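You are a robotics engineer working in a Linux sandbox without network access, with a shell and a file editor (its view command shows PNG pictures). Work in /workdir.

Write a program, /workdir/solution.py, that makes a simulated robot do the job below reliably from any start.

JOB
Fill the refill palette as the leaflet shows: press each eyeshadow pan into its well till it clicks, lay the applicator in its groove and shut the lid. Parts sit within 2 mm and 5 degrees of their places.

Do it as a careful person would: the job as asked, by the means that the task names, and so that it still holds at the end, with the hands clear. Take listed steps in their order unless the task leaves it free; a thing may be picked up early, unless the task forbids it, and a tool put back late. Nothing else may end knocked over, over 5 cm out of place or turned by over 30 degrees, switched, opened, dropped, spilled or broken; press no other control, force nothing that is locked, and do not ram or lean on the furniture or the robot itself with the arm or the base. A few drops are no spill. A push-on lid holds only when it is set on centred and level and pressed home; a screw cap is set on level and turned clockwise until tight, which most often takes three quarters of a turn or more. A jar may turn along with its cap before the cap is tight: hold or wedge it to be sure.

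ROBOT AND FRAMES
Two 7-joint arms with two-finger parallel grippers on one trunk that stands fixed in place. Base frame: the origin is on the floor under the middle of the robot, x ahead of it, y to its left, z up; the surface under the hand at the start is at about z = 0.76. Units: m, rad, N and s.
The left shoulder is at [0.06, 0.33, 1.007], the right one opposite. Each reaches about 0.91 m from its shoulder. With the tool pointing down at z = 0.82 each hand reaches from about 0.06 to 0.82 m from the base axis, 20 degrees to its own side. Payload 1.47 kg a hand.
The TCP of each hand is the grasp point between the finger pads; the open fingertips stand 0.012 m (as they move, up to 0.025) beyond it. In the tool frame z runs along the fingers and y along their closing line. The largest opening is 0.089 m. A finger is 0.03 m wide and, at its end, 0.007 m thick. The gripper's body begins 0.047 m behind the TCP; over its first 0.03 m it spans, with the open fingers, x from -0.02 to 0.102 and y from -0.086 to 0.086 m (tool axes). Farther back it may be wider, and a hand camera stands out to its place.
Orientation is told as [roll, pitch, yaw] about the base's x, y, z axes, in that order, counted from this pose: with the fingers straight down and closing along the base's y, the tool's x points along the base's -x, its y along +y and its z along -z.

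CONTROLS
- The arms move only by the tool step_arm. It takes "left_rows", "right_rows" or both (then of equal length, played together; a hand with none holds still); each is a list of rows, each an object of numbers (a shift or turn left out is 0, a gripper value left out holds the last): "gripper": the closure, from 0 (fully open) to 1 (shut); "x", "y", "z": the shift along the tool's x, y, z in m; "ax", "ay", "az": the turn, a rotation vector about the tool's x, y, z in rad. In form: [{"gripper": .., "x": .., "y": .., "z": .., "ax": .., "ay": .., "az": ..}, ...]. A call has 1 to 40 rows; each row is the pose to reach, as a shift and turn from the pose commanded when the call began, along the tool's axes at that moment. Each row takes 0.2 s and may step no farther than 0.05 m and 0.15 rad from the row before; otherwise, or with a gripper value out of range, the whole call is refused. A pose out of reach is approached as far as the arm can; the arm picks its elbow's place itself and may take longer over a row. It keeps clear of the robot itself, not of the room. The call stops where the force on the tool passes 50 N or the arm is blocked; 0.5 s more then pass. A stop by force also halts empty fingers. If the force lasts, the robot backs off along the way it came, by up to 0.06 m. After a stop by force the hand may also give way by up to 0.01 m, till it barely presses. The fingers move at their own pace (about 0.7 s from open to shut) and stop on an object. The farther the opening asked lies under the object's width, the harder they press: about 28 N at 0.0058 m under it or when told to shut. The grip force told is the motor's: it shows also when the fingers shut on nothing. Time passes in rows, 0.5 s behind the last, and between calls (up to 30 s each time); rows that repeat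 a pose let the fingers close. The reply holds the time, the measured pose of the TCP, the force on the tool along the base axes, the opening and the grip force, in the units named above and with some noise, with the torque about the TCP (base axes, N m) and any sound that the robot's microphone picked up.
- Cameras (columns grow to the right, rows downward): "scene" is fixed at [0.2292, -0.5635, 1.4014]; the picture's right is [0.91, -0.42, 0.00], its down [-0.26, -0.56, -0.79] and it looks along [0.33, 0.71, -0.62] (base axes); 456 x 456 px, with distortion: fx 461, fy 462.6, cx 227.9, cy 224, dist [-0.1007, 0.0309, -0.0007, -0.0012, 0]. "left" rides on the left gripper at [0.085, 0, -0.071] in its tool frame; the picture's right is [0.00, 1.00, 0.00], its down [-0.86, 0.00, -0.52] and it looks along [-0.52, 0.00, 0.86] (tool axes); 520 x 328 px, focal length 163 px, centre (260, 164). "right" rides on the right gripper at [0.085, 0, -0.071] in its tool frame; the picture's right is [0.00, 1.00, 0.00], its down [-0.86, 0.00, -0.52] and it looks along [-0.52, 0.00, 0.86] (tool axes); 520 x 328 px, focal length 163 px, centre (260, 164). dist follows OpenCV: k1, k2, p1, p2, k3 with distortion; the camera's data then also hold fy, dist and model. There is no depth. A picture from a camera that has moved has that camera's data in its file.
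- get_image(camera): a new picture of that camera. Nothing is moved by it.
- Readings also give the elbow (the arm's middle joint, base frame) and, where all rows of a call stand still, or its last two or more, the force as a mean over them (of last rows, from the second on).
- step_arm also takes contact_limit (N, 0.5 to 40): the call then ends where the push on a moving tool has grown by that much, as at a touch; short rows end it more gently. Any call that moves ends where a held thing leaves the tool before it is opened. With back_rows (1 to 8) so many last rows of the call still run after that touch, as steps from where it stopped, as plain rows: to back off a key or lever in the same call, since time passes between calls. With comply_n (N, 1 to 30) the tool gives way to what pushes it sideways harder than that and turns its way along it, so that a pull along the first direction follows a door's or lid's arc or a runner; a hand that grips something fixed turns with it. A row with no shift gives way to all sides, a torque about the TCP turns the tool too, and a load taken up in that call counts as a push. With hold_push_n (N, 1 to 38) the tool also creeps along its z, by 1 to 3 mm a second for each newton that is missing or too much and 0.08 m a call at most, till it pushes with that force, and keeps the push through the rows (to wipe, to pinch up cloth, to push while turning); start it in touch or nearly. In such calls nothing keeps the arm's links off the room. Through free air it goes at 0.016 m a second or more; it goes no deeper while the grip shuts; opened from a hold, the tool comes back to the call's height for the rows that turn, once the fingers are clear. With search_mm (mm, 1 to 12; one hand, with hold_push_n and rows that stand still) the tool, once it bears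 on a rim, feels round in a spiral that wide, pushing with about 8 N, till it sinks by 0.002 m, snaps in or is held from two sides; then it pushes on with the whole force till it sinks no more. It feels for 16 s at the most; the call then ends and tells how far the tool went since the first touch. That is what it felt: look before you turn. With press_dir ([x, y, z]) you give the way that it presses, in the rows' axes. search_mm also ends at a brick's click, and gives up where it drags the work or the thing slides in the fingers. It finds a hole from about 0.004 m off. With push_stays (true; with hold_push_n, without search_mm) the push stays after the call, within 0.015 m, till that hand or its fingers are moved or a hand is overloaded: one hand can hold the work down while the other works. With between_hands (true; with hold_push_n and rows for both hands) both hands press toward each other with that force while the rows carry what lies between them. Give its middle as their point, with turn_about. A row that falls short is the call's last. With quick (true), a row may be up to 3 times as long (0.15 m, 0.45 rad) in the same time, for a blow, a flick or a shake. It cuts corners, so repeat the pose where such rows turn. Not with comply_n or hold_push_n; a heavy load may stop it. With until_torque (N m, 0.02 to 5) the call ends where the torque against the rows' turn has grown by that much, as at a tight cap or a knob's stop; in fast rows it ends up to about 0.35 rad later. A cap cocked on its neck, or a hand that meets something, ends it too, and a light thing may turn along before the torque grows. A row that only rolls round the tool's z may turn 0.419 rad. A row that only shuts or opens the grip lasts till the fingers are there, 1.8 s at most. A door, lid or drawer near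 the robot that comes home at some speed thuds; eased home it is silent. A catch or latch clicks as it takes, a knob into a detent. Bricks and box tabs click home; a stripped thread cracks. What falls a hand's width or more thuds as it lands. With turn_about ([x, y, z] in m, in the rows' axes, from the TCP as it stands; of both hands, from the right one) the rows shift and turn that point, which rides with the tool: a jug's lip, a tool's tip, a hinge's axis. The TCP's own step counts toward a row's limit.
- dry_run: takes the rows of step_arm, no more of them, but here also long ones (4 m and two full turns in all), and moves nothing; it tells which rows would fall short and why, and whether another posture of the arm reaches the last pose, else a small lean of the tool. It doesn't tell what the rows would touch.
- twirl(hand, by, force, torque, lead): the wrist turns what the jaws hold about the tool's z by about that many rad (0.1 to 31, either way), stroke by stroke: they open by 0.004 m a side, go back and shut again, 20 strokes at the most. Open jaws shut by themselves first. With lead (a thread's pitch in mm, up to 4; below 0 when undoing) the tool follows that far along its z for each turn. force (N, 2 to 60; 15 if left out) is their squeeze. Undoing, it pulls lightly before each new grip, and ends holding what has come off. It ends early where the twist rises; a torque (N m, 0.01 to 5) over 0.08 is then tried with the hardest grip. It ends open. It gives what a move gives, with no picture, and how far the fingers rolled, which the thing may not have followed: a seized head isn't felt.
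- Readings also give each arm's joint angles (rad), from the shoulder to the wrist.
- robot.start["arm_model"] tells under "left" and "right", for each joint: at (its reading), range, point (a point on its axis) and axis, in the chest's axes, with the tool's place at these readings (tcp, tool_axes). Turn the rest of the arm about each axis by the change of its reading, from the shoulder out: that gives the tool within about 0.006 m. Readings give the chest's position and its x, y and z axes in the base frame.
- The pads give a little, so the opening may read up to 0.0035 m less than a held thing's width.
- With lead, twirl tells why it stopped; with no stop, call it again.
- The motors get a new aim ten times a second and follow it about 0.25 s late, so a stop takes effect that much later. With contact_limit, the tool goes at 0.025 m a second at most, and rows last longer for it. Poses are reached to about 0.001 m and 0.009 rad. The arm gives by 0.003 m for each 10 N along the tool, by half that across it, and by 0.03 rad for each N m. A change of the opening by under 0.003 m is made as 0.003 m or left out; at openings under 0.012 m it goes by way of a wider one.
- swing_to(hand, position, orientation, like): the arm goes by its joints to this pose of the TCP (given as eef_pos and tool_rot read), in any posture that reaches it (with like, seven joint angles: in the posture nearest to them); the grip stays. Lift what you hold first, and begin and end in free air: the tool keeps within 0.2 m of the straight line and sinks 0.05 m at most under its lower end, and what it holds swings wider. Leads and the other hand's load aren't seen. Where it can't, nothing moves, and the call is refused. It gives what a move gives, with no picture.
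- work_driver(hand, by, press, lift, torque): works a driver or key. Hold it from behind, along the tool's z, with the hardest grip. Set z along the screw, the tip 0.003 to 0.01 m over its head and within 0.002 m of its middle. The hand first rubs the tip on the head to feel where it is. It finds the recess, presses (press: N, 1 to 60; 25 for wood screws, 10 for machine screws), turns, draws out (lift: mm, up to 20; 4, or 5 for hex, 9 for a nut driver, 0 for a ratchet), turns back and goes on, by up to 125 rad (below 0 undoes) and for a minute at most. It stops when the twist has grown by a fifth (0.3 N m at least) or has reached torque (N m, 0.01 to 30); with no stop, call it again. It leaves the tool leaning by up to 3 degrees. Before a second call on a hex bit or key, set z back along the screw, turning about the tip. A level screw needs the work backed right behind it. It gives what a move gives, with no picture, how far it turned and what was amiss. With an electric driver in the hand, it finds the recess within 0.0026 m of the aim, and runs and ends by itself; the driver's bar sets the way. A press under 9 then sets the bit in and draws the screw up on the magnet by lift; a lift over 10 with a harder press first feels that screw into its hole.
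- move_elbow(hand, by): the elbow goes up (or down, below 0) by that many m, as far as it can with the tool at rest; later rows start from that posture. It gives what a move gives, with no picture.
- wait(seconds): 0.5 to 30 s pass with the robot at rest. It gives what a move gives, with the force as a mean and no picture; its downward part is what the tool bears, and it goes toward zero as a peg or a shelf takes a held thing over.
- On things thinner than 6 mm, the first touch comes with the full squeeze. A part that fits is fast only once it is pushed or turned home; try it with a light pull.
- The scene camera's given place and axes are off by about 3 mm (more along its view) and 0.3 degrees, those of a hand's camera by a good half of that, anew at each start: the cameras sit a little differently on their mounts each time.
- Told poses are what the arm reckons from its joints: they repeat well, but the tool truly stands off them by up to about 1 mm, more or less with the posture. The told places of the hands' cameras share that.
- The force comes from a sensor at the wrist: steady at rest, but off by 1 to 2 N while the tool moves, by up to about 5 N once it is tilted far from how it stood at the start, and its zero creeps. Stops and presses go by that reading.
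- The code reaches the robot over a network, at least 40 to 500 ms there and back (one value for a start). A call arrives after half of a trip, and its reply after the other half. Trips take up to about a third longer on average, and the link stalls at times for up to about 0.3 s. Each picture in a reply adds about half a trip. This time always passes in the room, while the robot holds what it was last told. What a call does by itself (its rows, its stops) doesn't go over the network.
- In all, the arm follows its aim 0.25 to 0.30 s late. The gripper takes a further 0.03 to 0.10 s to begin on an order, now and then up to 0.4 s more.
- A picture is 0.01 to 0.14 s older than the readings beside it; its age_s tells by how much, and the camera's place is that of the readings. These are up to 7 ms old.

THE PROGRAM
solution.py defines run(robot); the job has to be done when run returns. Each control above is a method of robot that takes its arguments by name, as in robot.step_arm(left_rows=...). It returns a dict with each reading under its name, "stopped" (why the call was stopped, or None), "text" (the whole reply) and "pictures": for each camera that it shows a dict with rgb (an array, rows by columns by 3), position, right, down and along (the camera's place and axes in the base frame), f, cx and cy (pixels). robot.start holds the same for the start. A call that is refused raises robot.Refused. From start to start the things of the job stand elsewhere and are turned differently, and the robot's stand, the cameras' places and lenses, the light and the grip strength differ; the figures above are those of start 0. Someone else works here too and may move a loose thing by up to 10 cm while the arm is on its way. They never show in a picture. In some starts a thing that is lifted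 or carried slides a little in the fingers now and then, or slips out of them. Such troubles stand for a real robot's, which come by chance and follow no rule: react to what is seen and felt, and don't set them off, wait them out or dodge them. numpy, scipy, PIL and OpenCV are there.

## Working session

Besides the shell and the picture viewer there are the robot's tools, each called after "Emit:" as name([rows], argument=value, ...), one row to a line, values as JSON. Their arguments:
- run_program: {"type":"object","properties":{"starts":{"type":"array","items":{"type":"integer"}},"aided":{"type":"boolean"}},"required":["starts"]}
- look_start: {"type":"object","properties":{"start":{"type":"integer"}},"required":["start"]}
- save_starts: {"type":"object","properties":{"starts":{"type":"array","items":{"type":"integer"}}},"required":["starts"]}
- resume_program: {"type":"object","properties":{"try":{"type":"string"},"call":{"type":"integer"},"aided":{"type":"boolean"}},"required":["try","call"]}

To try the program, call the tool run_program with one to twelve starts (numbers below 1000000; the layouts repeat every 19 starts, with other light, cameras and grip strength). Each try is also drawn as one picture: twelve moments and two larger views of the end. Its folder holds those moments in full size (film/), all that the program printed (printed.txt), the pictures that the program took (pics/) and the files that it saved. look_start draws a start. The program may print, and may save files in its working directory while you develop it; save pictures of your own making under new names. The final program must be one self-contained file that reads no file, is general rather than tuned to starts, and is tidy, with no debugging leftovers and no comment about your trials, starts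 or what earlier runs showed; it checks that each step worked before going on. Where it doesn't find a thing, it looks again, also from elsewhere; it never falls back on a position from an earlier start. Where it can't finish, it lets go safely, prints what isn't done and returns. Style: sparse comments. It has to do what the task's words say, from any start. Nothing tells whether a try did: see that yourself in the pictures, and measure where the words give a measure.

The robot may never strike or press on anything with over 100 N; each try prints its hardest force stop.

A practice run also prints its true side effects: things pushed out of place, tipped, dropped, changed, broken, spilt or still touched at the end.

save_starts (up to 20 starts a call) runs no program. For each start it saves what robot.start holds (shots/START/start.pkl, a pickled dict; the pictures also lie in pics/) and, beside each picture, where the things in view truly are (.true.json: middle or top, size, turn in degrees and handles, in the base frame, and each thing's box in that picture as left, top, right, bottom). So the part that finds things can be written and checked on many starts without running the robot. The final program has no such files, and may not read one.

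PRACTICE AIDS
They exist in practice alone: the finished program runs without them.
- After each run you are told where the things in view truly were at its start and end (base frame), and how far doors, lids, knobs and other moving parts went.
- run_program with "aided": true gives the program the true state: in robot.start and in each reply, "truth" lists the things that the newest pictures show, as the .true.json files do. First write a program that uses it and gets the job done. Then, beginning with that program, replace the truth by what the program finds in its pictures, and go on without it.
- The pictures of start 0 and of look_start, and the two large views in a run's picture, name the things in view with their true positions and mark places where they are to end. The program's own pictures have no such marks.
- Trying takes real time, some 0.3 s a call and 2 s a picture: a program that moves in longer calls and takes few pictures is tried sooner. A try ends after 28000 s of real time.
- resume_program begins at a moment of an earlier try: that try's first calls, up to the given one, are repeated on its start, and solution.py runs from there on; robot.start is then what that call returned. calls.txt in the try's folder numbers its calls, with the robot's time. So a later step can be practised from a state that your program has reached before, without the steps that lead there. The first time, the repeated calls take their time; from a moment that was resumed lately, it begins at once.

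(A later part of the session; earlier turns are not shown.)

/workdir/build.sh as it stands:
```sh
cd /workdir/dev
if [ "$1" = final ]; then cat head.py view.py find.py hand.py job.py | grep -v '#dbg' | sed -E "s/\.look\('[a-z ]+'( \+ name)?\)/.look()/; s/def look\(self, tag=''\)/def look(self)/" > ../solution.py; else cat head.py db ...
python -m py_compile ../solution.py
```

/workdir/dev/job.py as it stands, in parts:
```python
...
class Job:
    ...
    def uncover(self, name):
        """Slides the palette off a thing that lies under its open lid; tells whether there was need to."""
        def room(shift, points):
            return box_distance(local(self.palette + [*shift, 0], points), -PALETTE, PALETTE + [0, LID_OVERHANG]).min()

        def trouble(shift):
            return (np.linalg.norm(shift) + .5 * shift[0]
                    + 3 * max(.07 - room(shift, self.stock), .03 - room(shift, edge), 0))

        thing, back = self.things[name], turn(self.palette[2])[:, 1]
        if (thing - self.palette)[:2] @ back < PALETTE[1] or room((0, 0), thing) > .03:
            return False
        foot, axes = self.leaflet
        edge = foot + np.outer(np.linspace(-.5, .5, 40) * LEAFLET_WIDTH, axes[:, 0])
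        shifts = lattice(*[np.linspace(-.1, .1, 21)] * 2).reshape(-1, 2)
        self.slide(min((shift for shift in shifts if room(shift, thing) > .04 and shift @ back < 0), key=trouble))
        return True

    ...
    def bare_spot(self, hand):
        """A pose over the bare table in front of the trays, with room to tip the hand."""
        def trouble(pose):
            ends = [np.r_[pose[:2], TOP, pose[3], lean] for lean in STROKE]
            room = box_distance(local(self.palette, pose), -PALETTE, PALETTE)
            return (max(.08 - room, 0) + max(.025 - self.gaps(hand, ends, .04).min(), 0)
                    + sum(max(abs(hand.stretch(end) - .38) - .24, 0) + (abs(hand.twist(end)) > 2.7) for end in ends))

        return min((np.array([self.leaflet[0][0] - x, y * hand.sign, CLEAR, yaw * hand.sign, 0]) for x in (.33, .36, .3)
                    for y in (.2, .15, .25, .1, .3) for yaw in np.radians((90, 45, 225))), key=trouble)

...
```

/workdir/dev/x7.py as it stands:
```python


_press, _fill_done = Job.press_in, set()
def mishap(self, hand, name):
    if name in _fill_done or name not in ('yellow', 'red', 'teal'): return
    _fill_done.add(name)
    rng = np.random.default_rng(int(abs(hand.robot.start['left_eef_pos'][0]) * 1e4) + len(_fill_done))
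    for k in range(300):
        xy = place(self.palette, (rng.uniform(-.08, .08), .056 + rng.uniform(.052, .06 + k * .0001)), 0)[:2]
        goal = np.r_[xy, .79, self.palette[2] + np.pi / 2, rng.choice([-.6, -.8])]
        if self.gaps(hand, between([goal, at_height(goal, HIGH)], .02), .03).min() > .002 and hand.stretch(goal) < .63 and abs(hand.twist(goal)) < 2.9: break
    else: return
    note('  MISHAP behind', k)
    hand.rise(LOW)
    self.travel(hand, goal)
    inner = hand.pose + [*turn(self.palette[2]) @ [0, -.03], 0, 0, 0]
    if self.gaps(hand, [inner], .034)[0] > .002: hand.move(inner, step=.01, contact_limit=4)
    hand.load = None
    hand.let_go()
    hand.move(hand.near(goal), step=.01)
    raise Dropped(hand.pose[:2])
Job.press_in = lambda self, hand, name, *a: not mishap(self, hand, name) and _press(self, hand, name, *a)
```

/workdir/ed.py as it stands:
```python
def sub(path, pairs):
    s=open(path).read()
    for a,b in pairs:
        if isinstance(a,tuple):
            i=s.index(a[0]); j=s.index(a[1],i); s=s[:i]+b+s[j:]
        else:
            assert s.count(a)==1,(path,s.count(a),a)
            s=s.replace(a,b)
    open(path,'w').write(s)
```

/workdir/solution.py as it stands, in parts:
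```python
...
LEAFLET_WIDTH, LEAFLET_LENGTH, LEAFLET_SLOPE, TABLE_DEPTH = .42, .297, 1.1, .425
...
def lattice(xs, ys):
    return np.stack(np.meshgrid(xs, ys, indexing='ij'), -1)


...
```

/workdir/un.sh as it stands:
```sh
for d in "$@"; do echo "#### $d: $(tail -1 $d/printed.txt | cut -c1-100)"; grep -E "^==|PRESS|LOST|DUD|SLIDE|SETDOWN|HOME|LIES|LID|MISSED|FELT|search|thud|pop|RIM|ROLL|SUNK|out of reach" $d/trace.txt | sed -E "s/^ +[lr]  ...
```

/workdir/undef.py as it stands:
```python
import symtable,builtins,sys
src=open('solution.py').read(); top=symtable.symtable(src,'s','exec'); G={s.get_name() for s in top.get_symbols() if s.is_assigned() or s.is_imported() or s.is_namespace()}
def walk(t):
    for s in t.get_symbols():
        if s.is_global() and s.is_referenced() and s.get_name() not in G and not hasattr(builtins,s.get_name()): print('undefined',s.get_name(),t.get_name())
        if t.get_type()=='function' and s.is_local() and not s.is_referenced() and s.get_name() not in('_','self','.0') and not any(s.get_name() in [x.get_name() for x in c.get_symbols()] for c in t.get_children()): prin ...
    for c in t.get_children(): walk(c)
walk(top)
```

```bash
cd /workdir && sh un.sh runs/047_*; grep -nE "MISHAP|SLIDE|DUD|LOST|^==|search|FELT|MISSED" runs/047_start121/trace.txt | cut -c1-170 | head -120
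```

```text
#### runs/047_start115: All pans and the applicator are in, and the lid is shut.
|cr @ r-0.1 |ye LOST s12 DUD SLIDE [40. 0.] s16 FELT 772.9 RIM 0.05 0 MISSED 2.4 0.0 FELT 772.9 RIM 0.05 0 MISSED 1.4 0.0 FELT 772.8 SETDOWN 771.4 False False FELT 772.8 RIM 0.07 0 l-0.3 |or @ r-0.1 |re LOST s34 DUD SLIDE [50. 40.] s38 FELT 787.8 SETDOWN 780.4 False True FELT 772.8 RIM 0.92 180 SETDOWN 766.3 True False FELT 772.9 RIM 0.08 0 l-0.1 |pi SLIDE [-40. 0.] @ r-1.1 |gr r1.0 |te LOST s63 DUD SLIDE [ 40. -10.] s67 FELT 773.1 SETDOWN 773.5 False False FELT 773.0 RIM -0.26 0 SLIDE [-40. 0.] <out of reach> r3.0 |bl r-0.9 |pu l-0.1 |br l0.1 SLIDE [-27.8 -16.4] |ap LIES -0.0 -0.5 SUNK 774.3 |li 0.7833 ['click']
#### runs/047_start116: All pans and the applicator are in, and the lid is shut.
|cr LOST s8 FELT 791.4 SETDOWN 779.0 False True FELT 772.9 RIM -0.05 0 FELT 772.4 RIM 0.11 0 r0.2 |ye LOST s21 DUD SLIDE [ 10. -50.] s25 FELT 772.7 RIM 0.04 0 MISSED 0.4 0.0 FELT 772.9 RIM 0.08 0 DUD s29 FELT 772.8 RIM 0.05 0 DUD s31 s32 s33 s34 s35 FELT 773.4 RIM 0.07 0 DUD s37 s38 s39 s40 s41 s42 s43 s44 FELT 772.9 SETDOWN 771.4 False False FELT 772.9 RIM 0.04 0 l0.1 |or r-0.4 |re LOST s58 DUD SLIDE [-80. -60.] s62 FELT 773.1 RIM 0.07 0 l-0.2 |pi r0.4 |gr r0.1 |te LOST <out of reach> s78 DUD SLIDE [50. 30.] <out of reach> <out of reach> s86 FELT 781.2 SETDOWN 779.9 False False <out of reach> <out of reach> <out of reach> FELT 788.1 <out of reach> <out of reach> <out of reach> <out of reach> <out of reach> SETDOWN 779.4 False True FELT 772.3 RIM 0.89 180 SETDOWN 766.9 True False FELT 772.4 RIM -0.03 0 r1.8 |bl FELT 776.4 RIM -0.01 0 r-0.2 |pu LOST s109 FELT 772.9 RIM 0.22 0 l-0.1 |br l-0.0 SLIDE [14.1 56.2] |ap LIES 0.2 -0.3 SUNK 774.3 |li 0.7834 ['click']
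#### runs/047_start121: Stopped: the teal pan could not be put in. Not done: teal pan, blue pan, purple pan, brown pan, appl
|cr SLIDE [-40. 0.] @ r-0.4 |ye LOST s18 DUD SLIDE [ 0. -40.] s22 FELT 772.3 SETDOWN 773.1 False False FELT 772.5 RIM 0.19 0 l-0.7 |or r-0.0 |re LOST s36 DUD SLIDE [-90. -50.] s40 FELT 772.8 SETDOWN 772.4 False False FELT 772.7 RIM -0.17 0 r0.2 |pi r0.1 |gr r0.4 |te s56 FELT 776.1 RIM 0.18 0 LOST s60 DUD SLIDE [-70. -90.] s64 FELT 773.0 SETDOWN 836.0 False True FELT 787.8 SETDOWN 779.8 False True FELT 773.0 SETDOWN 769.7 False False FELT 772.8 SETDOWN 770.4 False False FELT 773.0 SETDOWN 769.8 False False FELT 772.8 SETDOWN 769.4 False False FELT 772.9 SETDOWN 770.1 False False FELT 772.9 SETDOWN 769.7 False False FELT 772.8 SETDOWN 769.1 False False FELT 772.8 SETDOWN 768.8 False False FELT 772.9 SETDOWN 769.6 False False FELT 772.9 SETDOWN 769.5 False False FELT 772.8 SETDOWN 769.4 False False FELT 772.9 SETDOWN 769.3 False False FELT 772.9 SETDOWN 769.8 False False FELT 772.8 SETDOWN 769.2 False False FELT 772.9 SETDOWN 769.5 False False FELT 773.0 SETDOWN 769.8 False False FELT 772.9 SETDOWN 769.0 False False FELT 773.0 SETDOWN 768.9 False False FELT 772.9 SETDOWN 769.6 False False FELT 772.8 SETDOWN 769.4 False False FELT 772.9 SETDOWN 769.1 False False FELT 772.9 SETDOWN 769.
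#### runs/047_start122: All pans and the applicator are in, and the lid is shut.
|cr SLIDE [-30. 0.] @ r-0.2 |ye l0.0 |or r0.1 |re l-0.1 |pi r-0.4 |gr @ r0.0 |te l-0.1 |bl r-0.3 |pu l-0.1 |br l-0.1 |ap LIES 0.0 0.1 SUNK 774.1 |li 0.7836 ['click']
29:== cream
30:SLIDE [-40.   0.]
77:    r t116.8 n9 [506.9 -85.9 772.7] y-242.6 l0.2 j[ 1.2  0.5 -0.7]1.24 f[-0.4 -0.1  2.5] w27.9 {'hold_push_n': 24, 'search_mm': 4, 'press_dir': [-0.001999998666666933,
84:== yellow
95:  MISHAP behind 1
101:  LOST yellow
103:  look 18 search yellow side 0.0
109:  DUD yellow
110:SLIDE [  0. -40.]
128:  look 22 search yellow side 0.0
135:  FELT it 772.3
158:  FELT it 772.5
185:== orange
210:== red
220:  MISHAP behind 4
226:  LOST red
231:  look 36 search red side 1.1
238:  DUD red
239:SLIDE [-90. -50.]
256:  look 40 search red side 1.1
264:  FELT it 772.8
287:  FELT it 772.7
313:== pink
337:== green
361:== teal
366:  look 56 search teal side 0.0
374:  FELT it 776.1
385:  MISHAP behind 6
391:  LOST teal
396:  look 60 search teal side 1.3
402:  DUD teal
403:SLIDE [-70. -90.]
421:  look 64 search teal side 1.4
429:  FELT it 773.0
465:  FELT it 787.8
501:  FELT it 773.0
525:  FELT it 772.8
547:  FELT it 773.0
571:  FELT it 772.8
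593:  FELT it 772.9
617:  FELT it 772.9
639:  FELT it 772.8
663:  FELT it 772.8
685:  FELT it 772.9
709:  FELT it 772.9
731:  FELT it 772.8
755:  FELT it 772.9
777:  FELT it 772.9
800:  FELT it 772.8
825:  FELT it 772.9
847:  FELT it 773.0
872:  FELT it 772.9
895:  FELT it 773.0
920:  FELT it 772.9
942:  FELT it 772.8
967:  FELT it 772.9
989:  FELT it 772.9
1015:  FELT it 772.9
1039:  FELT it 772.8
1061:  FELT it 772.9
1083:  FELT it 773.1
1108:  FELT it 772.8
1131:  FELT it 773.1
1156:  FELT it 772.8
1178:  FELT it 772.9
```

View /workdir/runs/047_start121/film.png

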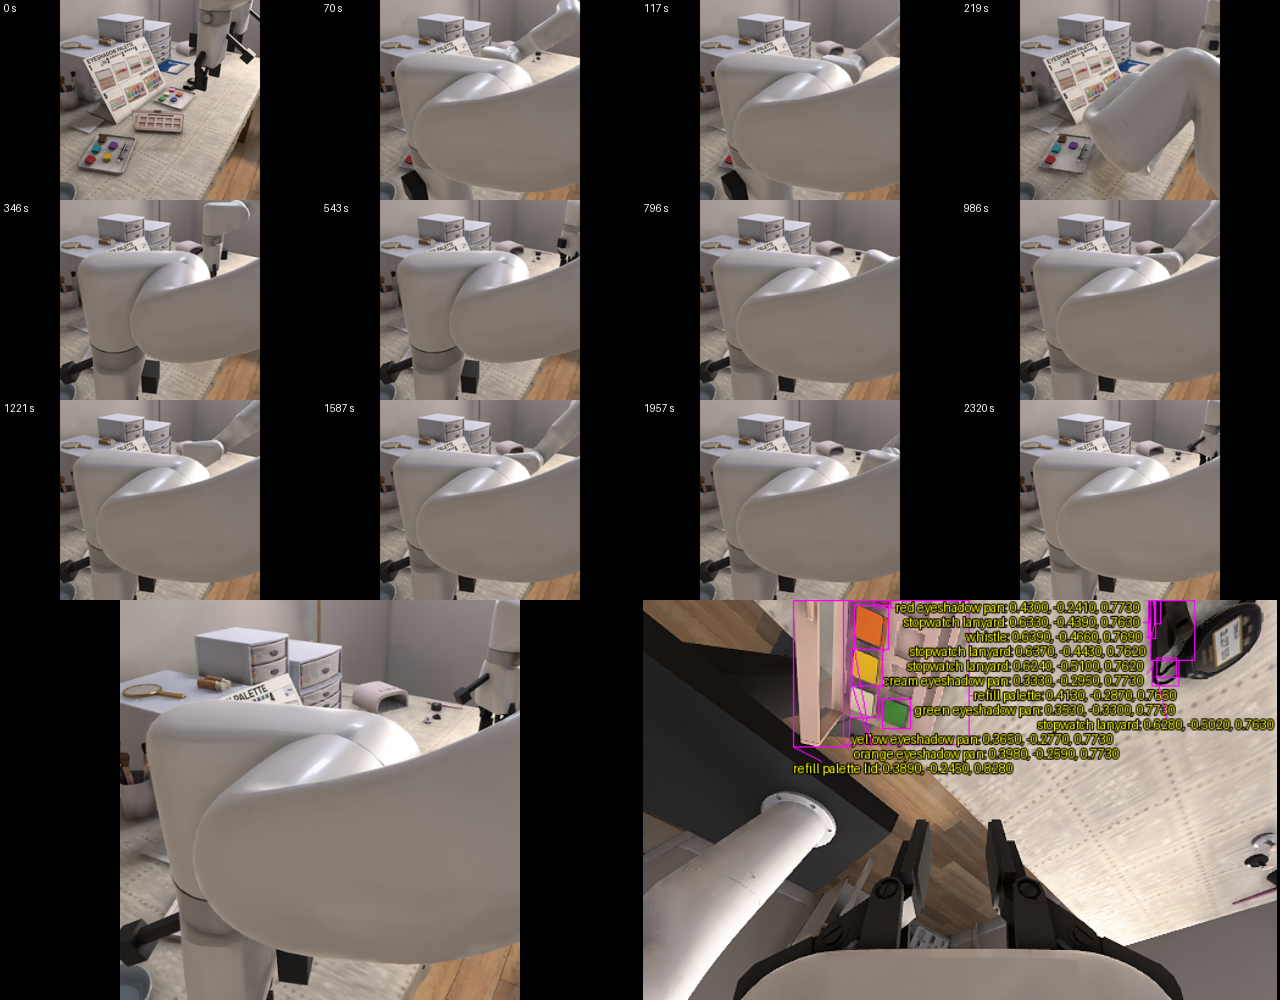

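```bash
cd /workdir && sed -n 421,530p runs/047_start121/trace.txt | cut -c1-150
```

```text
  look 64 search teal side 1.4
  found teal [ 406.4 -118.2   70. ] err [-0.6 -0.2  4. ] 0.8389058237387564
    r t668.9 n23 [ 354.1 -110.9  912.3] y-160.7 l-11.4 j[ 0.5 -0.5  0.2]0.31 f[ 1.  -0.2  0.5] w49.3  
    r t671.5 n9 [ 348.4 -110.1  830. ] y-188.8 l-14.4 j[ 0.3 -0.3  0.5]1.01 f[0.8 0.2 0.4] w49.3  
  look 65 over teal side 1.3
  found teal [ 408.1 -119.4   70. ] err [ 1.1 -1.4  4. ] OVER [np.float64(1.04), np.float64(0.86), np.float64(0.52)]
    r t673.8 n4 [ 408.7 -119.4  819.9] y-199.9 l-31.6 j[-0.2 -0.2  0.9]1.84 f[ 0.5 -0.2  0.3] w0.0  
    r t677.1 n16 [ 408.4 -119.3  780.3] y-199.8 l-31.6 j[-0.2  0.1  0.9]2.15 f[0.4 0.2 1.8] w0.0 {'contact_limit': 3} stopped in row 13 (right hand): 
  FELT it 773.0
    r t678.5 n3 [ 408.2 -118.9  789.7] y-199.8 l-31.6 j[-0.2  0.   0.9]2.09 f[ 0.8 -0.3  0.4] w0.0  
    r t684.1 n23 [ 407.5 -119.5  798.1] y-290.1 l-31.5 j[0.  0.5 0.8]3.00 f[ 0.9 -0.4  0.7] w45.5  
    r t685.4 n2 [ 408.7 -119.9  788.9] y-290.1 l-31.5 j[0.  0.6 0.8]3.02 f[ 0.9 -0.2  0.5] w45.5  
    r t687.4 n6 [ 408.9 -119.6  771. ] y-290.1 l-31.5 j[0.  0.6 0.8]3.05 f[ 0.7 -0.3  0.8] w45.5 {'contact_limit': 3} 
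    r t688.8 n1 [ 408.9 -119.7  771.1] y-290.1 l-31.4 j[0.  0.6 0.8]3.05 f[ 0.9 -0.1  0.8] w28.4  
  look 66 gripped teal side 1.4
  HELD teal [ 1.   0.  -1.6]
    r t691.2 n6 [ 409.5 -119.6  815.5] y-290.1 l-31.5 j[0.  0.5 0.8]2.98 f[ 1.  -0.1  0.4] w28.4  
  ROUTE 0.91 0
    r t698.6 n29 [ 453.5 -106.1  910. ] y-129.1 l-31.6 j[ 1.  -0.4 -0.6]-0.59 f[ 0.5 -0.2  0. ] w28.4  
    r t702.0 n13 [ 476.8 -100.7  909.8] y-45.0 l-31.8 j[ 2.4 -0.6 -1.9]-1.90 f[ 1.1 -0.2  0.4] w28.4  
    r t706.2 n11 [476.7 -99.2 837.5] y-45.0 l-31.3 j[ 2.5 -0.7 -2. ]-1.90 f[1.2 0.  0.3] w28.4 {'contact_limit': 6} stopped in row 9 (right hand): the
    r t707.5 n20 [477.  -99.3 836. ] y-45.0 l-31.3 j[ 2.5 -0.7 -2. ]-1.89 f[ 1.  -0.3  0.3] w28.4 {'contact_limit': 3} stopped in row 2 (right hand): 
  SETDOWN 836.0 False True
    r t709.1 n3 [476.7 -99.7 836.4] y-44.9 l-31.3 j[ 2.5 -0.7 -2. ]-1.89 f[1.6 0.  0.4] w31.9  
    r t710.1 n1 [476.7 -99.6 836.4] y-45.0 l-31.3 j[ 2.5 -0.7 -2. ]-1.89 f[ 1.3 -0.1  0.6] w31.9  
    r t712.7 n9 [476.5 -96.9 802.2] y-45.0 l19.7 j[ 2.9 -0.4 -2.2]-1.07 f[0.6 3.  4.5] w40.0  
    r t714.0 n8 [476.9 -96.2 802.3] y-45.2 l19.9 j[ 2.9 -0.4 -2.2]-1.06 f[1.  1.4 2.6] w40.0 {'contact_limit': 3} stopped in row 2 (right hand): the f
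    r t715.4 n1 [476.9 -96.4 801.4] y-45.0 l19.9 j[ 2.9 -0.4 -2.2]-1.05 f[ 0.9 -0.2  0.2] w0.0  
  look 67 tipped side 1.3
  TRUTH refill palette [0.424, -0.268, 0.765] -> [0.415, -0.285, 0.765] 29.0 0 
  TRUTH teal eyeshadow pan [0.409, -0.118, 0.767] -> [0.502, -0.085, 0.774] 120.0 90 
  TRUTH refill palette lid [0.387, -0.197, 0.823] -> [0.382, -0.225, 0.827] None None 92.7
    r t717.4 n3 [477.  -96.3 801.5] y-45.0 l19.9 j[ 2.9 -0.4 -2.2]-1.05 f[ 0.9 -0.3  0.5] w4.0  
    r t718.8 n3 [476.5 -96.6 815.2] y-45.0 l19.9 j[ 2.8 -0.4 -2.1]-1.07 f[ 0.9 -0.2  0.5] w4.0  
    r t723.2 n18 [ 379.7 -420.4  949.2] y-131.1 l-0.1 j[ 2.3  0.6 -2.6]-1.39 f[1.  0.  0.3] w4.0  
    r t727.6 n0 [ 379.2 -420.2  949.7] y-131.1 l0.0 j[-0.5 -0.5  0.2]-1.20 f[0.7 0.1 0.6] w4.0 STRAIGHTEN 
    r t731.2 n14 [419.4 -87.7 830.2] y-191.3 l-14.3 j[-0.8 -0.4  1.5]0.59 f[1.  0.  0.6] w49.3  
  look 68 over teal side 1.3
  found teal [496.3 -86.6  70. ] err [-5.7 -1.6 40. ] OVER [np.float64(0.06), np.float64(0.08), np.float64(0.35)]
    r t736.3 n17 [ 380.9 -420.5  951.2] y-277.0 l-0.0 j[-1.1 -0.6  0.7]1.06 f[ 0.8 -0.4  0.6] w49.3  
    r t737.9 n0 [ 380.5 -420.3  951. ] y-277.0 l0.1 j[-0.5 -0.5  0.2]1.34 f[ 0.7 -0.2  0.6] w49.3 STRAIGHTEN 
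    r t743.3 n23 [ 492.6 -100.2  911.4] y-117.0 l0.2 j[0.1 0.1 0.4]-0.57 f[ 0.9 -0.4  0.4] w0.0  
    r t745.3 n6 [494.9 -86.7 820.1] y-109.9 l-0.1 j[0.2 0.3 0.4]-0.62 f[1.2 0.1 0. ] w0.0  
    r t748.2 n16 [495.7 -87.1 787.3] y-110.0 l-0.2 j[0.2 0.3 0.3]-0.60 f[ 1.1 -0.3  1.1] w0.0 {'contact_limit': 3} stopped in row 11 (right hand): the
  FELT it 787.8
    r t749.7 n3 [495.3 -86.9 796.9] y-109.9 l-0.2 j[0.2 0.3 0.4]-0.61 f[ 0.9 -0.2  0.2] w0.0  
    r t751.0 n2 [496.2 -86.6 813.5] y-110.0 l0.2 j[0.2 0.3 0.4]-0.61 f[ 0.8 -0.4  0.2] w45.1  
    r t752.4 n3 [496.3 -86.8 794.4] y-110.0 l0.2 j[0.2 0.3 0.3]-0.59 f[ 0.8 -0.1  0.4] w45.1  
    r t754.2 n5 [496.7 -86.4 780.1] y-110.0 l-0.1 j[0.2 0.4 0.3]-0.59 f[ 0.9 -0.1  0.6] w45.1 {'contact_limit': 3} 
    r t755.4 n1 [496.6 -86.4 779.9] y-110.0 l-0.1 j[0.2 0.4 0.3]-0.59 f[ 1.  -0.1  0.3] w29.9  
  look 69 gripped teal side 1.2
  TRUTH teal eyeshadow pan [0.502, -0.085, 0.774] -> [0.498, -0.083, 0.774] -68.0 90 
  HELD teal [-0.2 -0.  -7.9]
    r t757.6 n5 [496.2 -86.5 815. ] y-110.0 l-0.1 j[0.2 0.3 0.4]-0.62 f[ 0.6 -0.1  0.1] w29.9  
  ROUTE 0.91 0
    r t762.7 n17 [ 477.  -100.2  910. ] y-45.1 l0.1 j[0.1 0.1 0.4]-1.83 f[ 0.9 -0.4  0.2] w29.9  
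    r t767.5 n11 [477.1 -99.7 814.5] y-45.1 l0.1 j[0.1 0.2 0.4]-1.76 f[ 0.8 -0.4  0.4] w29.9 {'contact_limit': 6} 
    r t770.5 n14 [ 477.1 -100.1  779.8] y-45.1 l0.1 j[0.1 0.3 0.4]-1.72 f[ 0.6 -0.3  1.2] w29.9 {'contact_limit': 3} stopped in row 11 (right hand): t
  SETDOWN 779.8 False True
    r t772.1 n3 [ 477.1 -100.1  779.8] y-45.1 l0.1 j[0.1 0.3 0.4]-1.72 f[ 0.6 -0.1  0.3] w32.8  
    r t773.8 n4 [476.6 -99.5 799.6] y-45.1 l-0.0 j[0.1 0.3 0.4]-1.74 f[ 0.8 -0.1  0.3] w32.8  
    r t775.4 n4 [ 477.5 -100.4  800.4] y-45.0 l19.9 j[0.3 0.2 0.3]-1.23 f[ 0.9 -0.1  0. ] w40.0  
    r t777.8 n8 [ 477.3 -100.1  775.6] y-44.9 l19.9 j[0.3 0.3 0.3]-1.18 f[ 0.7 -0.2  0.3] w40.0 {'contact_limit': 3} 
    r t779.3 n1 [ 477.4 -100.2  775.7] y-44.9 l19.9 j[0.3 0.3 0.3]-1.18 f[ 0.8 -0.1  0.4] w29.9  
    r t783.1 n15 [ 477.3 -100.4  796.6] y-45.1 l-57.2 j[-0.3  0.8  0.5]-2.37 f[1.  0.3 0.3] w29.9  
    r t785.4 n8 [ 477.1 -100.   775.2] y-45.1 l-57.2 j[-0.3  0.9  0.5]-2.37 f[ 0.8 -0.3  0.3] w29.9 {'contact_limit': 3} stopped in row 7 (right hand)
  look 70 tipped side 1.2
  TRUTH teal eyeshadow pan [0.498, -0.083, 0.774] -> [0.476, -0.098, 0.778] 135.0 24 
  TRUTH refill palette lid [0.382, -0.225, 0.827] -> [0.39, -0.242, 0.828] None None 74.0
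    r t787.4 n3 [ 477.2 -100.   775.2] y-45.1 l-57.2 j[-0.3  0.9  0.5]-2.37 f[ 0.8 -0.3  0.6] w34.1  
    r t789.2 n5 [ 476.9 -100.7  815.4] y-45.0 l-57.1 j[-0.3  0.8  0.6]-2.35 f[0.8 0.  0.3] w34.1  
    r t796.3 n31 [419.8 -87.9 829.8] y-191.3 l-14.2 j[-0.9 -0.9  1.5]0.19 f[ 0.6 -0.4  0. ] w49.9  
  look 71 over teal side 1.2
  TRUTH teal eyeshadow pan [0.476, -0.098, 0.778] -> [0.481, -0.1, 0.766] 132.0 0 
  TRUTH refill palette lid [0.39, -0.242, 0.828] -> [0.389, -0.245, 0.828] None None 73.2
  found teal [ 481.2 -101.2   40. ] err [ 0.2 -1.2 -2. ] OVER [np.float64(1.08), np.float64(0.89), np.float64(0.41)]
    r t801.5 n18 [ 379.6 -420.   949.9] y-277.1 l0.1 j[-1.4 -0.8  0.9]0.85 f[ 0.7 -0.4  0.4] w49.9  
    r t803.3 n0 [ 379.9 -420.   949.6] y-277.2 l0.2 j[-0.6 -0.5  0.3]1.28 f[ 0.8 -0.3  0.2] w49.9 STRAIGHTEN 
    r t806.9 n14 [ 479.9 -101.3  819.1] y-229.9 l-17.5 j[-0.3  0.3  0.9]2.02 f[ 0.6 -0.1  0.4] w0.0  
    r t810.4 n16 [ 480.2 -101.2  777. ] y-230.0 l-17.5 j[-0.2  0.4  0.8]2.13 f[ 0.7 -0.6  0.9] w0.0 {'contact_limit': 3} stopped in row 13 (right hand
  FELT it 773.0
    r t811.8 n3 [ 480.1 -101.9  786.6] y-230.0 l-17.5 j[-0.2  0.4  0.8]2.10 f[ 0.6 -0.2  0.3] w0.0  
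    r t813.2 n2 [ 481.3 -100.6  798.4] y-229.9 l-17.2 j[-0.2  0.4  0.9]2.06 f[ 0.6 -0.2  0.3] w45.5  
    r t814.6 n3 [ 481.5 -101.   783.9] y-229.9 l-17.2 j[-0.2  0.4  0.8]2.10 f[ 0.7 -0.3  0.5] w45.5  
    r t816.4 n5 [ 481.5 -101.2  769.3] y-229.9 l-17.2 j[-0.2  0.4  0.8]2.13 f[ 0.7 -0.2  0.3] w45.5 {'contact_limit': 3} 
    r t817.6 n1 [ 481.5 -101.2  769.6] y-229.9 l-17.2 j[-0.2  0.4  0.8]2.13 f[ 0.7 -0.2  0.7] w27.9  
  look 72 gripped teal side 1.2
  HELD teal [ 0.8  0.  -3.3]
    r t820.1 n6 [ 481.3 -101.3  815.4] y-229.9 l-17.2 j[-0.2  0.3  0.9]2.01 f[0.5 0.2 0.1] w27.9  
  ROUTE 0.91 0
    r t827.4 n29 [ 478.7 -100.2  910.4] y-66.5 l-17.4 j[-0.   0.1  0.4]-1.79 f[ 0.8 -0.2  0.7] w27.9  
    r t829.0 n4 [ 476.8 -100.   909.6] y-45.3 l-17.4 j[-0.   0.2  0.4]-2.07 f[ 0.9 -0.3  0.5] w27.9  
    r t833.9 n11 [ 476.8 -100.2  814.6] y-44.9 l-16.9 j[-0.1  0.3  0.5]-2.07 f[ 0.8 -0.1  0.6] w27.9 {'contact_limit': 6} 
    r t837.3 n14 [ 476.6 -100.8  769.7] y-44.7 l-16.9 j[-0.   0.4  0.5]-2.07 f[ 0.7 -0.5  1. ] w27.9 {'contact_limit': 3} stopped in row 13 (right han
  SETDOWN 769.7 False False
    r t839.0 n3 [ 476.6 -100.5  769.4] y-44.7 l-16.9 j[-0.   0.4  0.5]-2.08 f[ 0.9 -0.1  0.8] w31.2  
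    r t841.0 n6 [ 476.5 -100.2  815.7] y-44.7 l-16.9 j[-0.1  0.3  0.5]-2.08 f[ 0.9 -0.4  0.3] w31.2  
    r t847.8 n30 [419.5 -89.  830.1] y-191.1 l-14.4 j[-0.7 -0.2  1.4]0.83 f[ 0.6 -0.6  0.3] w49.9  
  look 73 over teal side 1.2
  found teal [ 478.5 -103.5   40. ] err [ 0.5 -1.5 -5. ] OVER [np.float64(1.07), np.float64(0.88), np.float64(0.41)]
    r t852.9 n17 [ 379.  -420.8  948.7] y-277.3 l0.2 j[-0.9 -0.6  0.5]1.16 f[0.6 0.2 0.1] w49.9  
    r t854.3 n0 [ 379.2 -420.8  948.5] y-277.2 l0.1 j[-0.5 -0.5  0.2]1.34 f[ 0.6 -0.4  0.3] w49.9 STRAIGHTEN 
    r t858.0 n14 [ 478.8 -103.4  820.3] y-230.1 l-17.1 j[-0.1  0.2  0.7]1.95 f[ 1.1 -0.4  0.3] w0.0  
    r t861.5 n16 [ 479.2 -102.9  776.7] y-230.1 l-17.1 j[-0.1  0.4  0.7]2.07 f[ 0.2 -0.3  1.5] w0.0 {'contact_limit': 3} stopped in row 14 (right hand
  FELT it 772.8
    r t862.9 n3 [ 478.8 -104.   786.6] y-230.0 l-17.1 j[-0.1  0.3  0.7]2.04 f[ 0.9 -0.4  0.4] w0.0  
    r t864.3 n2 [ 478.5 -103.2  798.1] y-230.1 l-17.1 j[-0.1  0.3  0.7]2.02 f[ 0.9 -0.3  0.1] w45.5  
    r t865.7 n3 [ 478.6 -103.7  783.5] y-230.1 l-17.1 j[-0.1  0.3  0.7]2.05 f[ 0.6 -0.3  0.6] w45.5  
    r t867.5 n5 [ 478.2 -103.6  770.1] y-230.0 l-17.5 j[-0.   0.4  0.7]2.09 f[ 0.7 -0.6  0.4] w45.5 {'contact_limit': 3} 
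    r t868.9 n1 [ 478.2 -103.5  770.4] y-230.0 l-17.5 j[-0.   0.4  0.7]2.09 f[ 0.7 -0.2  1. ] w27.9  
```

```bash
cd /workdir && python - <<'E'
from ed import sub
sub('dev/job.py', [("""            return (np.linalg.norm(shift) + .5 * shift[0]
                    + 3 * max(.07 - room(shift, self.stock), .03 - room(shift, edge), 0))
""", """            return (np.linalg.norm(shift) + np.linalg.norm(self.drawn + shift) + .5 * shift[0]
                    + 5 * max(.07 - room(shift, self.stock), .03 - room(shift, edges), 0))
"""),
("""        edge = foot + np.outer(np.linspace(-.5, .5, 40) * LEAFLET_WIDTH, axes[:, 0])
""", """        edges = foot + np.outer(np.linspace(-.5, .5, 40) * LEAFLET_WIDTH, axes[:, 0])
        edges = np.vstack([edges[:, :2], lattice([foot[0] - TABLE_DEPTH], np.arange(-.5, .5, .01))[0]])
"""),
("""for y in (.2, .15, .25, .1, .3) for yaw in np.radians((90, 45, 225))), key=trouble)""",
 """for y in (.2, .15, .25, .1, .3, .05, 0, -.05) for yaw in np.radians((90, 45, 225))), key=trouble)""")])
E
sh build.sh final; python undef.py | grep undefined; awk 'length>120' solution.py; sh build.sh; cat dev/x7.py >> solution.py; python -m py_compile solution.py; grep -n "TABLE_DEPTH" dev/*.py | cut -c1-160
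```

```text
dev/head.py:26:LEAFLET_WIDTH, LEAFLET_LENGTH, LEAFLET_SLOPE, TABLE_DEPTH = .42, .297, 1.1, .425
dev/job.py:79:                if all(via[0] > self.leaflet[0][0] - TABLE_DEPTH and hand.stretch(via) < REACH
dev/job.py:299:        edges = np.vstack([edges[:, :2], lattice([foot[0] - TABLE_DEPTH], np.arange(-.5, .5, .01))[0]])
```

Emit:
run_program(starts=[121,116,117,118], aided=true)

```text
start 121: the program ran to its end; ended at 1670 s after 642 calls; force stops 0; side effects: none; picture: runs/048_start121/film.png
truly, at the start (base frame, m): refill palette middle [0.627, -0.078, 0.765], turned 28.0 degrees; eyeshadow applicator middle [0.634, 0.159, 0.775], turned -67.0 degrees; cream eyeshadow pan middle [0.72, -0.296, 0.77], turned -85.0 degrees; yellow eyeshadow pan middle [0.665, 0.204, 0.77], turned -57.0 degrees; orange eyeshadow pan middle [0.667, -0.328, 0.77], turned -92.0 degrees; red eyeshadow pan middle [0.706, 0.248, 0.77], turned -78.0 degrees; pink eyeshadow pan middle [0.722, -0.351, 0.77], turned -78.0 degrees; green eyeshadow pan middle [0.719, -0.241, 0.77], turned -92.0 degrees; teal eyeshadow pan middle [0.727, 0.197, 0.77], turned -71.0 degrees; blue eyeshadow pan middle [0.665, -0.268, 0.77], turned -99.0 degrees; purple eyeshadow pan middle [0.688, 0.149, 0.77], turned -78.0 degrees; brown eyeshadow pan middle [0.748, 0.147, 0.77], turned -64.0 degrees; refill palette lid middle [0.59, -0.007, 0.823], turned to 105.0 degrees (shut 0.0, open 105.0); right refill tray middle [0.672, -0.297, 0.765], turned -89.0 degrees
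truly, at the end (base frame, m): refill palette middle [0.546, -0.112, 0.765], turned 28.0 degrees; eyeshadow applicator middle [0.566, -0.149, 0.77], turned -152.0 degrees; cream eyeshadow pan middle [0.465, -0.119, 0.773], turned -62.0 degrees; yellow eyeshadow pan middle [0.498, -0.101, 0.773], turned -62.0 degrees; orange eyeshadow pan middle [0.531, -0.084, 0.773], turned -62.0 degrees; red eyeshadow pan middle [0.563, -0.067, 0.773], turned 28.0 degrees; pink eyeshadow pan middle [0.596, -0.049, 0.773], turned 28.0 degrees; green eyeshadow pan middle [0.484, -0.154, 0.773], turned -62.0 degrees; teal eyeshadow pan middle [0.517, -0.137, 0.773], turned 118.0 degrees; blue eyeshadow pan middle [0.549, -0.119, 0.773], turned -62.0 degrees; purple eyeshadow pan middle [0.582, -0.102, 0.773], turned -62.0 degrees; brown eyeshadow pan middle [0.615, -0.085, 0.773], turned -151.0 degrees; stopwatch lanyard middle [0.633, -0.439, 0.763]; stopwatch lanyard middle [0.637, -0.443, 0.762]; little powder bowl middle [0.66, 0.41, 0.776], turned -90.0 degrees; knotted lanyard hank middle [0.668, -0.432, 0.767], turned -98.0 degrees
truly, parts that move: refill palette lid turns from 0 (shut) to 105 (open) degrees: 105 at the start, -0 to 105 on the way, -0 at the end
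All pans and the applicator are in, and the lid is shut.

start 116: the program ran to its end; ended at 881 s after 383 calls; force stops 0; side effects: none; picture: runs/048_start116/film.png
truly, at the start (base frame, m): refill palette middle [0.519, 0.044, 0.765], turned 37.0 degrees; eyeshadow applicator middle [0.521, 0.269, 0.775], turned -95.0 degrees; cream eyeshadow pan middle [0.602, -0.181, 0.77], turned -82.0 degrees; yellow eyeshadow pan middle [0.569, 0.294, 0.77], turned -85.0 degrees; orange eyeshadow pan middle [0.551, -0.216, 0.77], turned -89.0 degrees; red eyeshadow pan middle [0.625, 0.314, 0.77], turned -106.0 degrees; pink eyeshadow pan middle [0.607, -0.236, 0.77], turned -75.0 degrees; green eyeshadow pan middle [0.597, -0.127, 0.77], turned -89.0 degrees; teal eyeshadow pan middle [0.62, 0.259, 0.77], turned -99.0 degrees; blue eyeshadow pan middle [0.546, -0.156, 0.77], turned -96.0 degrees; purple eyeshadow pan middle [0.564, 0.234, 0.77], turned -106.0 degrees; brown eyeshadow pan middle [0.615, 0.205, 0.77], turned -92.0 degrees; refill palette lid middle [0.472, 0.108, 0.823], turned to 105.0 degrees (shut 0.0, open 105.0); left refill tray middle [0.572, 0.264, 0.765], turned -95.0 degrees; right refill tray middle [0.554, -0.186, 0.765], turned -85.0 degrees; stopwatch lanyard middle [0.533, -0.339, 0.763]
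truly, at the end (base frame, m): refill palette middle [0.518, 0.013, 0.765], turned 36.0 degrees; eyeshadow applicator middle [0.544, -0.02, 0.77], turned 37.0 degrees; cream eyeshadow pan middle [0.44, -0.005, 0.773], turned -54.0 degrees; yellow eyeshadow pan middle [0.469, 0.017, 0.773], turned 126.0 degrees; orange eyeshadow pan middle [0.499, 0.039, 0.773], turned -54.0 degrees; red eyeshadow pan middle [0.529, 0.061, 0.773], turned -144.0 degrees; pink eyeshadow pan middle [0.559, 0.083, 0.773], turned -54.0 degrees; green eyeshadow pan middle [0.463, -0.037, 0.773], turned -54.0 degrees; teal eyeshadow pan middle [0.493, -0.015, 0.773], turned 36.0 degrees; blue eyeshadow pan middle [0.523, 0.007, 0.773], turned -54.0 degrees; purple eyeshadow pan middle [0.553, 0.029, 0.773], turned -144.0 degrees; brown eyeshadow pan middle [0.582, 0.051, 0.773], turned -54.0 degrees; stopwatch lanyard middle [0.524, -0.41, 0.762]; stopwatch lanyard middle [0.529, -0.402, 0.763]; whistle middle [0.539, -0.366, 0.769], turned -100.0 degrees; stopwatch lanyard middle [0.533, -0.339, 0.763]
truly, parts that move: refill palette lid turns from 0 (shut) to 105 (open) degrees: 105 at the start, -0 to 105 on the way, -0 at the end
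All pans and the applicator are in, and the lid is shut.

start 117: the program ran to its end; ended at 641 s after 287 calls; force stops 0; side effects: none; picture: runs/048_start117/film.png
truly, at the start (base frame, m): refill palette middle [0.63, -0.064, 0.765], turned -89.0 degrees; eyeshadow applicator middle [0.575, 0.185, 0.775], turned -98.0 degrees; cream eyeshadow pan middle [0.659, -0.278, 0.77], turned -88.0 degrees; yellow eyeshadow pan middle [0.625, 0.208, 0.77], turned -88.0 degrees; orange eyeshadow pan middle [0.605, -0.307, 0.77], turned -95.0 degrees; red eyeshadow pan middle [0.682, 0.225, 0.77], turned -109.0 degrees; pink eyeshadow pan middle [0.658, -0.333, 0.77], turned -81.0 degrees; green eyeshadow pan middle [0.66, -0.223, 0.77], turned -95.0 degrees; teal eyeshadow pan middle [0.674, 0.171, 0.77], turned -102.0 degrees; blue eyeshadow pan middle [0.606, -0.247, 0.77], turned -102.0 degrees; purple eyeshadow pan middle [0.616, 0.149, 0.77], turned -109.0 degrees; brown eyeshadow pan middle [0.666, 0.116, 0.77], turned -95.0 degrees; right refill tray middle [0.611, -0.277, 0.765], turned -91.0 degrees; stopwatch lanyard middle [0.583, -0.439, 0.763]; knotted lanyard hank middle [0.618, -0.432, 0.767], turned -98.0 degrees; whistle middle [0.589, -0.466, 0.769], turned -100.0 degrees
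truly, at the end (base frame, m): refill palette middle [0.604, -0.055, 0.765], turned -90.0 degrees; eyeshadow applicator middle [0.561, -0.055, 0.77], turned -91.0 degrees; cream eyeshadow pan middle [0.636, 0.019, 0.773], turned -1.0 degrees; yellow eyeshadow pan middle [0.636, -0.018, 0.773], turned -90.0 degrees; orange eyeshadow pan middle [0.636, -0.055, 0.773], turned -90.0 degrees; red eyeshadow pan middle [0.636, -0.092, 0.773], turned 180.0 degrees; pink eyeshadow pan middle [0.635, -0.129, 0.773], turned -1.0 degrees; green eyeshadow pan middle [0.596, 0.019, 0.773], turned -91.0 degrees; teal eyeshadow pan middle [0.596, -0.018, 0.773], turned 90.0 degrees; blue eyeshadow pan middle [0.596, -0.055, 0.773], turned -90.0 degrees; purple eyeshadow pan middle [0.596, -0.092, 0.773], turned 180.0 degrees; brown eyeshadow pan middle [0.595, -0.129, 0.773], turned 0.0 degrees; stopwatch lanyard middle [0.583, -0.439, 0.763]; whistle middle [0.589, -0.466, 0.769], turned -100.0 degrees; stopwatch lanyard middle [0.574, -0.51, 0.762]; little powder bowl middle [0.61, 0.41, 0.776], turned -90.0 degrees
truly, parts that move: refill palette lid turns from 0 (shut) to 105 (open) degrees: 105 at the start, 0 to 105 on the way, 0 at the end; stopwatch reset button slides from 0 (shut) to 2 (open) mm: -0 at the start, -0 to -0 on the way, -0 at the end; coral blush compact lid turns from 0 (shut) to 115 (open) degrees: -0 at the start, -0 to -0 on the way, -0 at the end
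All pans and the applicator are in, and the lid is shut.

start 118: the program ran to its end; ended at 1153 s after 488 calls; force stops 0; side effects: none; picture: runs/048_start118/film.png
truly, at the start (base frame, m): refill palette middle [0.699, 0.065, 0.765], turned -20.0 degrees; eyeshadow applicator middle [0.654, 0.277, 0.775], turned -88.0 degrees; cream eyeshadow pan middle [0.756, -0.199, 0.77], turned -85.0 degrees; yellow eyeshadow pan middle [0.699, 0.308, 0.77], turned -78.0 degrees; orange eyeshadow pan middle [0.703, -0.23, 0.77], turned -92.0 degrees; red eyeshadow pan middle [0.752, 0.335, 0.77], turned -99.0 degrees; pink eyeshadow pan middle [0.757, -0.254, 0.77], turned -78.0 degrees; green eyeshadow pan middle [0.755, -0.144, 0.77], turned -92.0 degrees; teal eyeshadow pan middle [0.754, 0.28, 0.77], turned -92.0 degrees; blue eyeshadow pan middle [0.701, -0.17, 0.77], turned -99.0 degrees; purple eyeshadow pan middle [0.701, 0.248, 0.77], turned -99.0 degrees; brown eyeshadow pan middle [0.755, 0.225, 0.77], turned -85.0 degrees; right refill tray middle [0.708, -0.2, 0.765], turned -89.0 degrees; stopwatch lanyard middle [0.683, -0.339, 0.763]; stopwatch lanyard middle [0.687, -0.343, 0.762]; whistle middle [0.689, -0.365, 0.769], turned -100.0 degrees
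truly, at the end (base frame, m): refill palette middle [0.668, 0.057, 0.765], turned -21.0 degrees; eyeshadow applicator middle [0.653, 0.018, 0.77], turned 159.0 degrees; cream eyeshadow pan middle [0.61, 0.113, 0.773], turned -111.0 degrees; yellow eyeshadow pan middle [0.645, 0.1, 0.773], turned 159.0 degrees; orange eyeshadow pan middle [0.679, 0.087, 0.773], turned -111.0 degrees; red eyeshadow pan middle [0.714, 0.074, 0.773], turned 159.0 degrees; pink eyeshadow pan middle [0.749, 0.061, 0.773], turned -111.0 degrees; green eyeshadow pan middle [0.596, 0.076, 0.773], turned -21.0 degrees; teal eyeshadow pan middle [0.631, 0.063, 0.773], turned -111.0 degrees; blue eyeshadow pan middle [0.665, 0.049, 0.773], turned -111.0 degrees; purple eyeshadow pan middle [0.7, 0.036, 0.773], turned -111.0 degrees; brown eyeshadow pan middle [0.734, 0.023, 0.773], turned -111.0 degrees; stopwatch lanyard middle [0.674, -0.41, 0.762]; stopwatch lanyard middle [0.679, -0.402, 0.763]; whistle middle [0.689, -0.365, 0.769], turned -100.0 degrees; stopwatch lanyard middle [0.683, -0.339, 0.763]
truly, parts that move: refill palette lid turns from 0 (shut) to 105 (open) degrees: 105 at the start, -0 to 105 on the way, -0 at the end
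All pans and the applicator are in, and the lid is shut.
```

```bash
cd /workdir && cp -r dev dev_bak9 && sh build.sh final; python undef.py | grep undefined; awk 'length>120' solution.py; grep -nE "dbg|truth|note\(|open\(|pickle|traceback|#" solution.py; wc solution.py; python -m pyflakes solution.py 2>&1 | head; cp solution.py final_v2.py; md5sum solution.py
```

```text
11:# Heights of the table, a tray's floor, the palette's top, a seated pan and the shut lid.
19:# Tints relative to the tablecloth, in the leaflet's order: the row by the hinge, then the front row.
30:# Without the steel rim of its face, a pan's colour reaches out farther than this.
578:    # Room to move
670:    # Finding things
797:    # Sliding the palette
880:    # Picking
925:                # Glare on a pan that lies face down hides its colour.
946:            # A low grip that is too wide has caught a tray's rim as well.
957:    # Things that have been moved or have fallen
1050:    # Putting in
1068:            # A fallen pan that goes down without a click lies face down.
1170:    # The lid
 1244  7775 62947 solution.py
python3.13: No module named pyflakes
360461ea0a4e94f2caac8c01153301e6  solution.py
```

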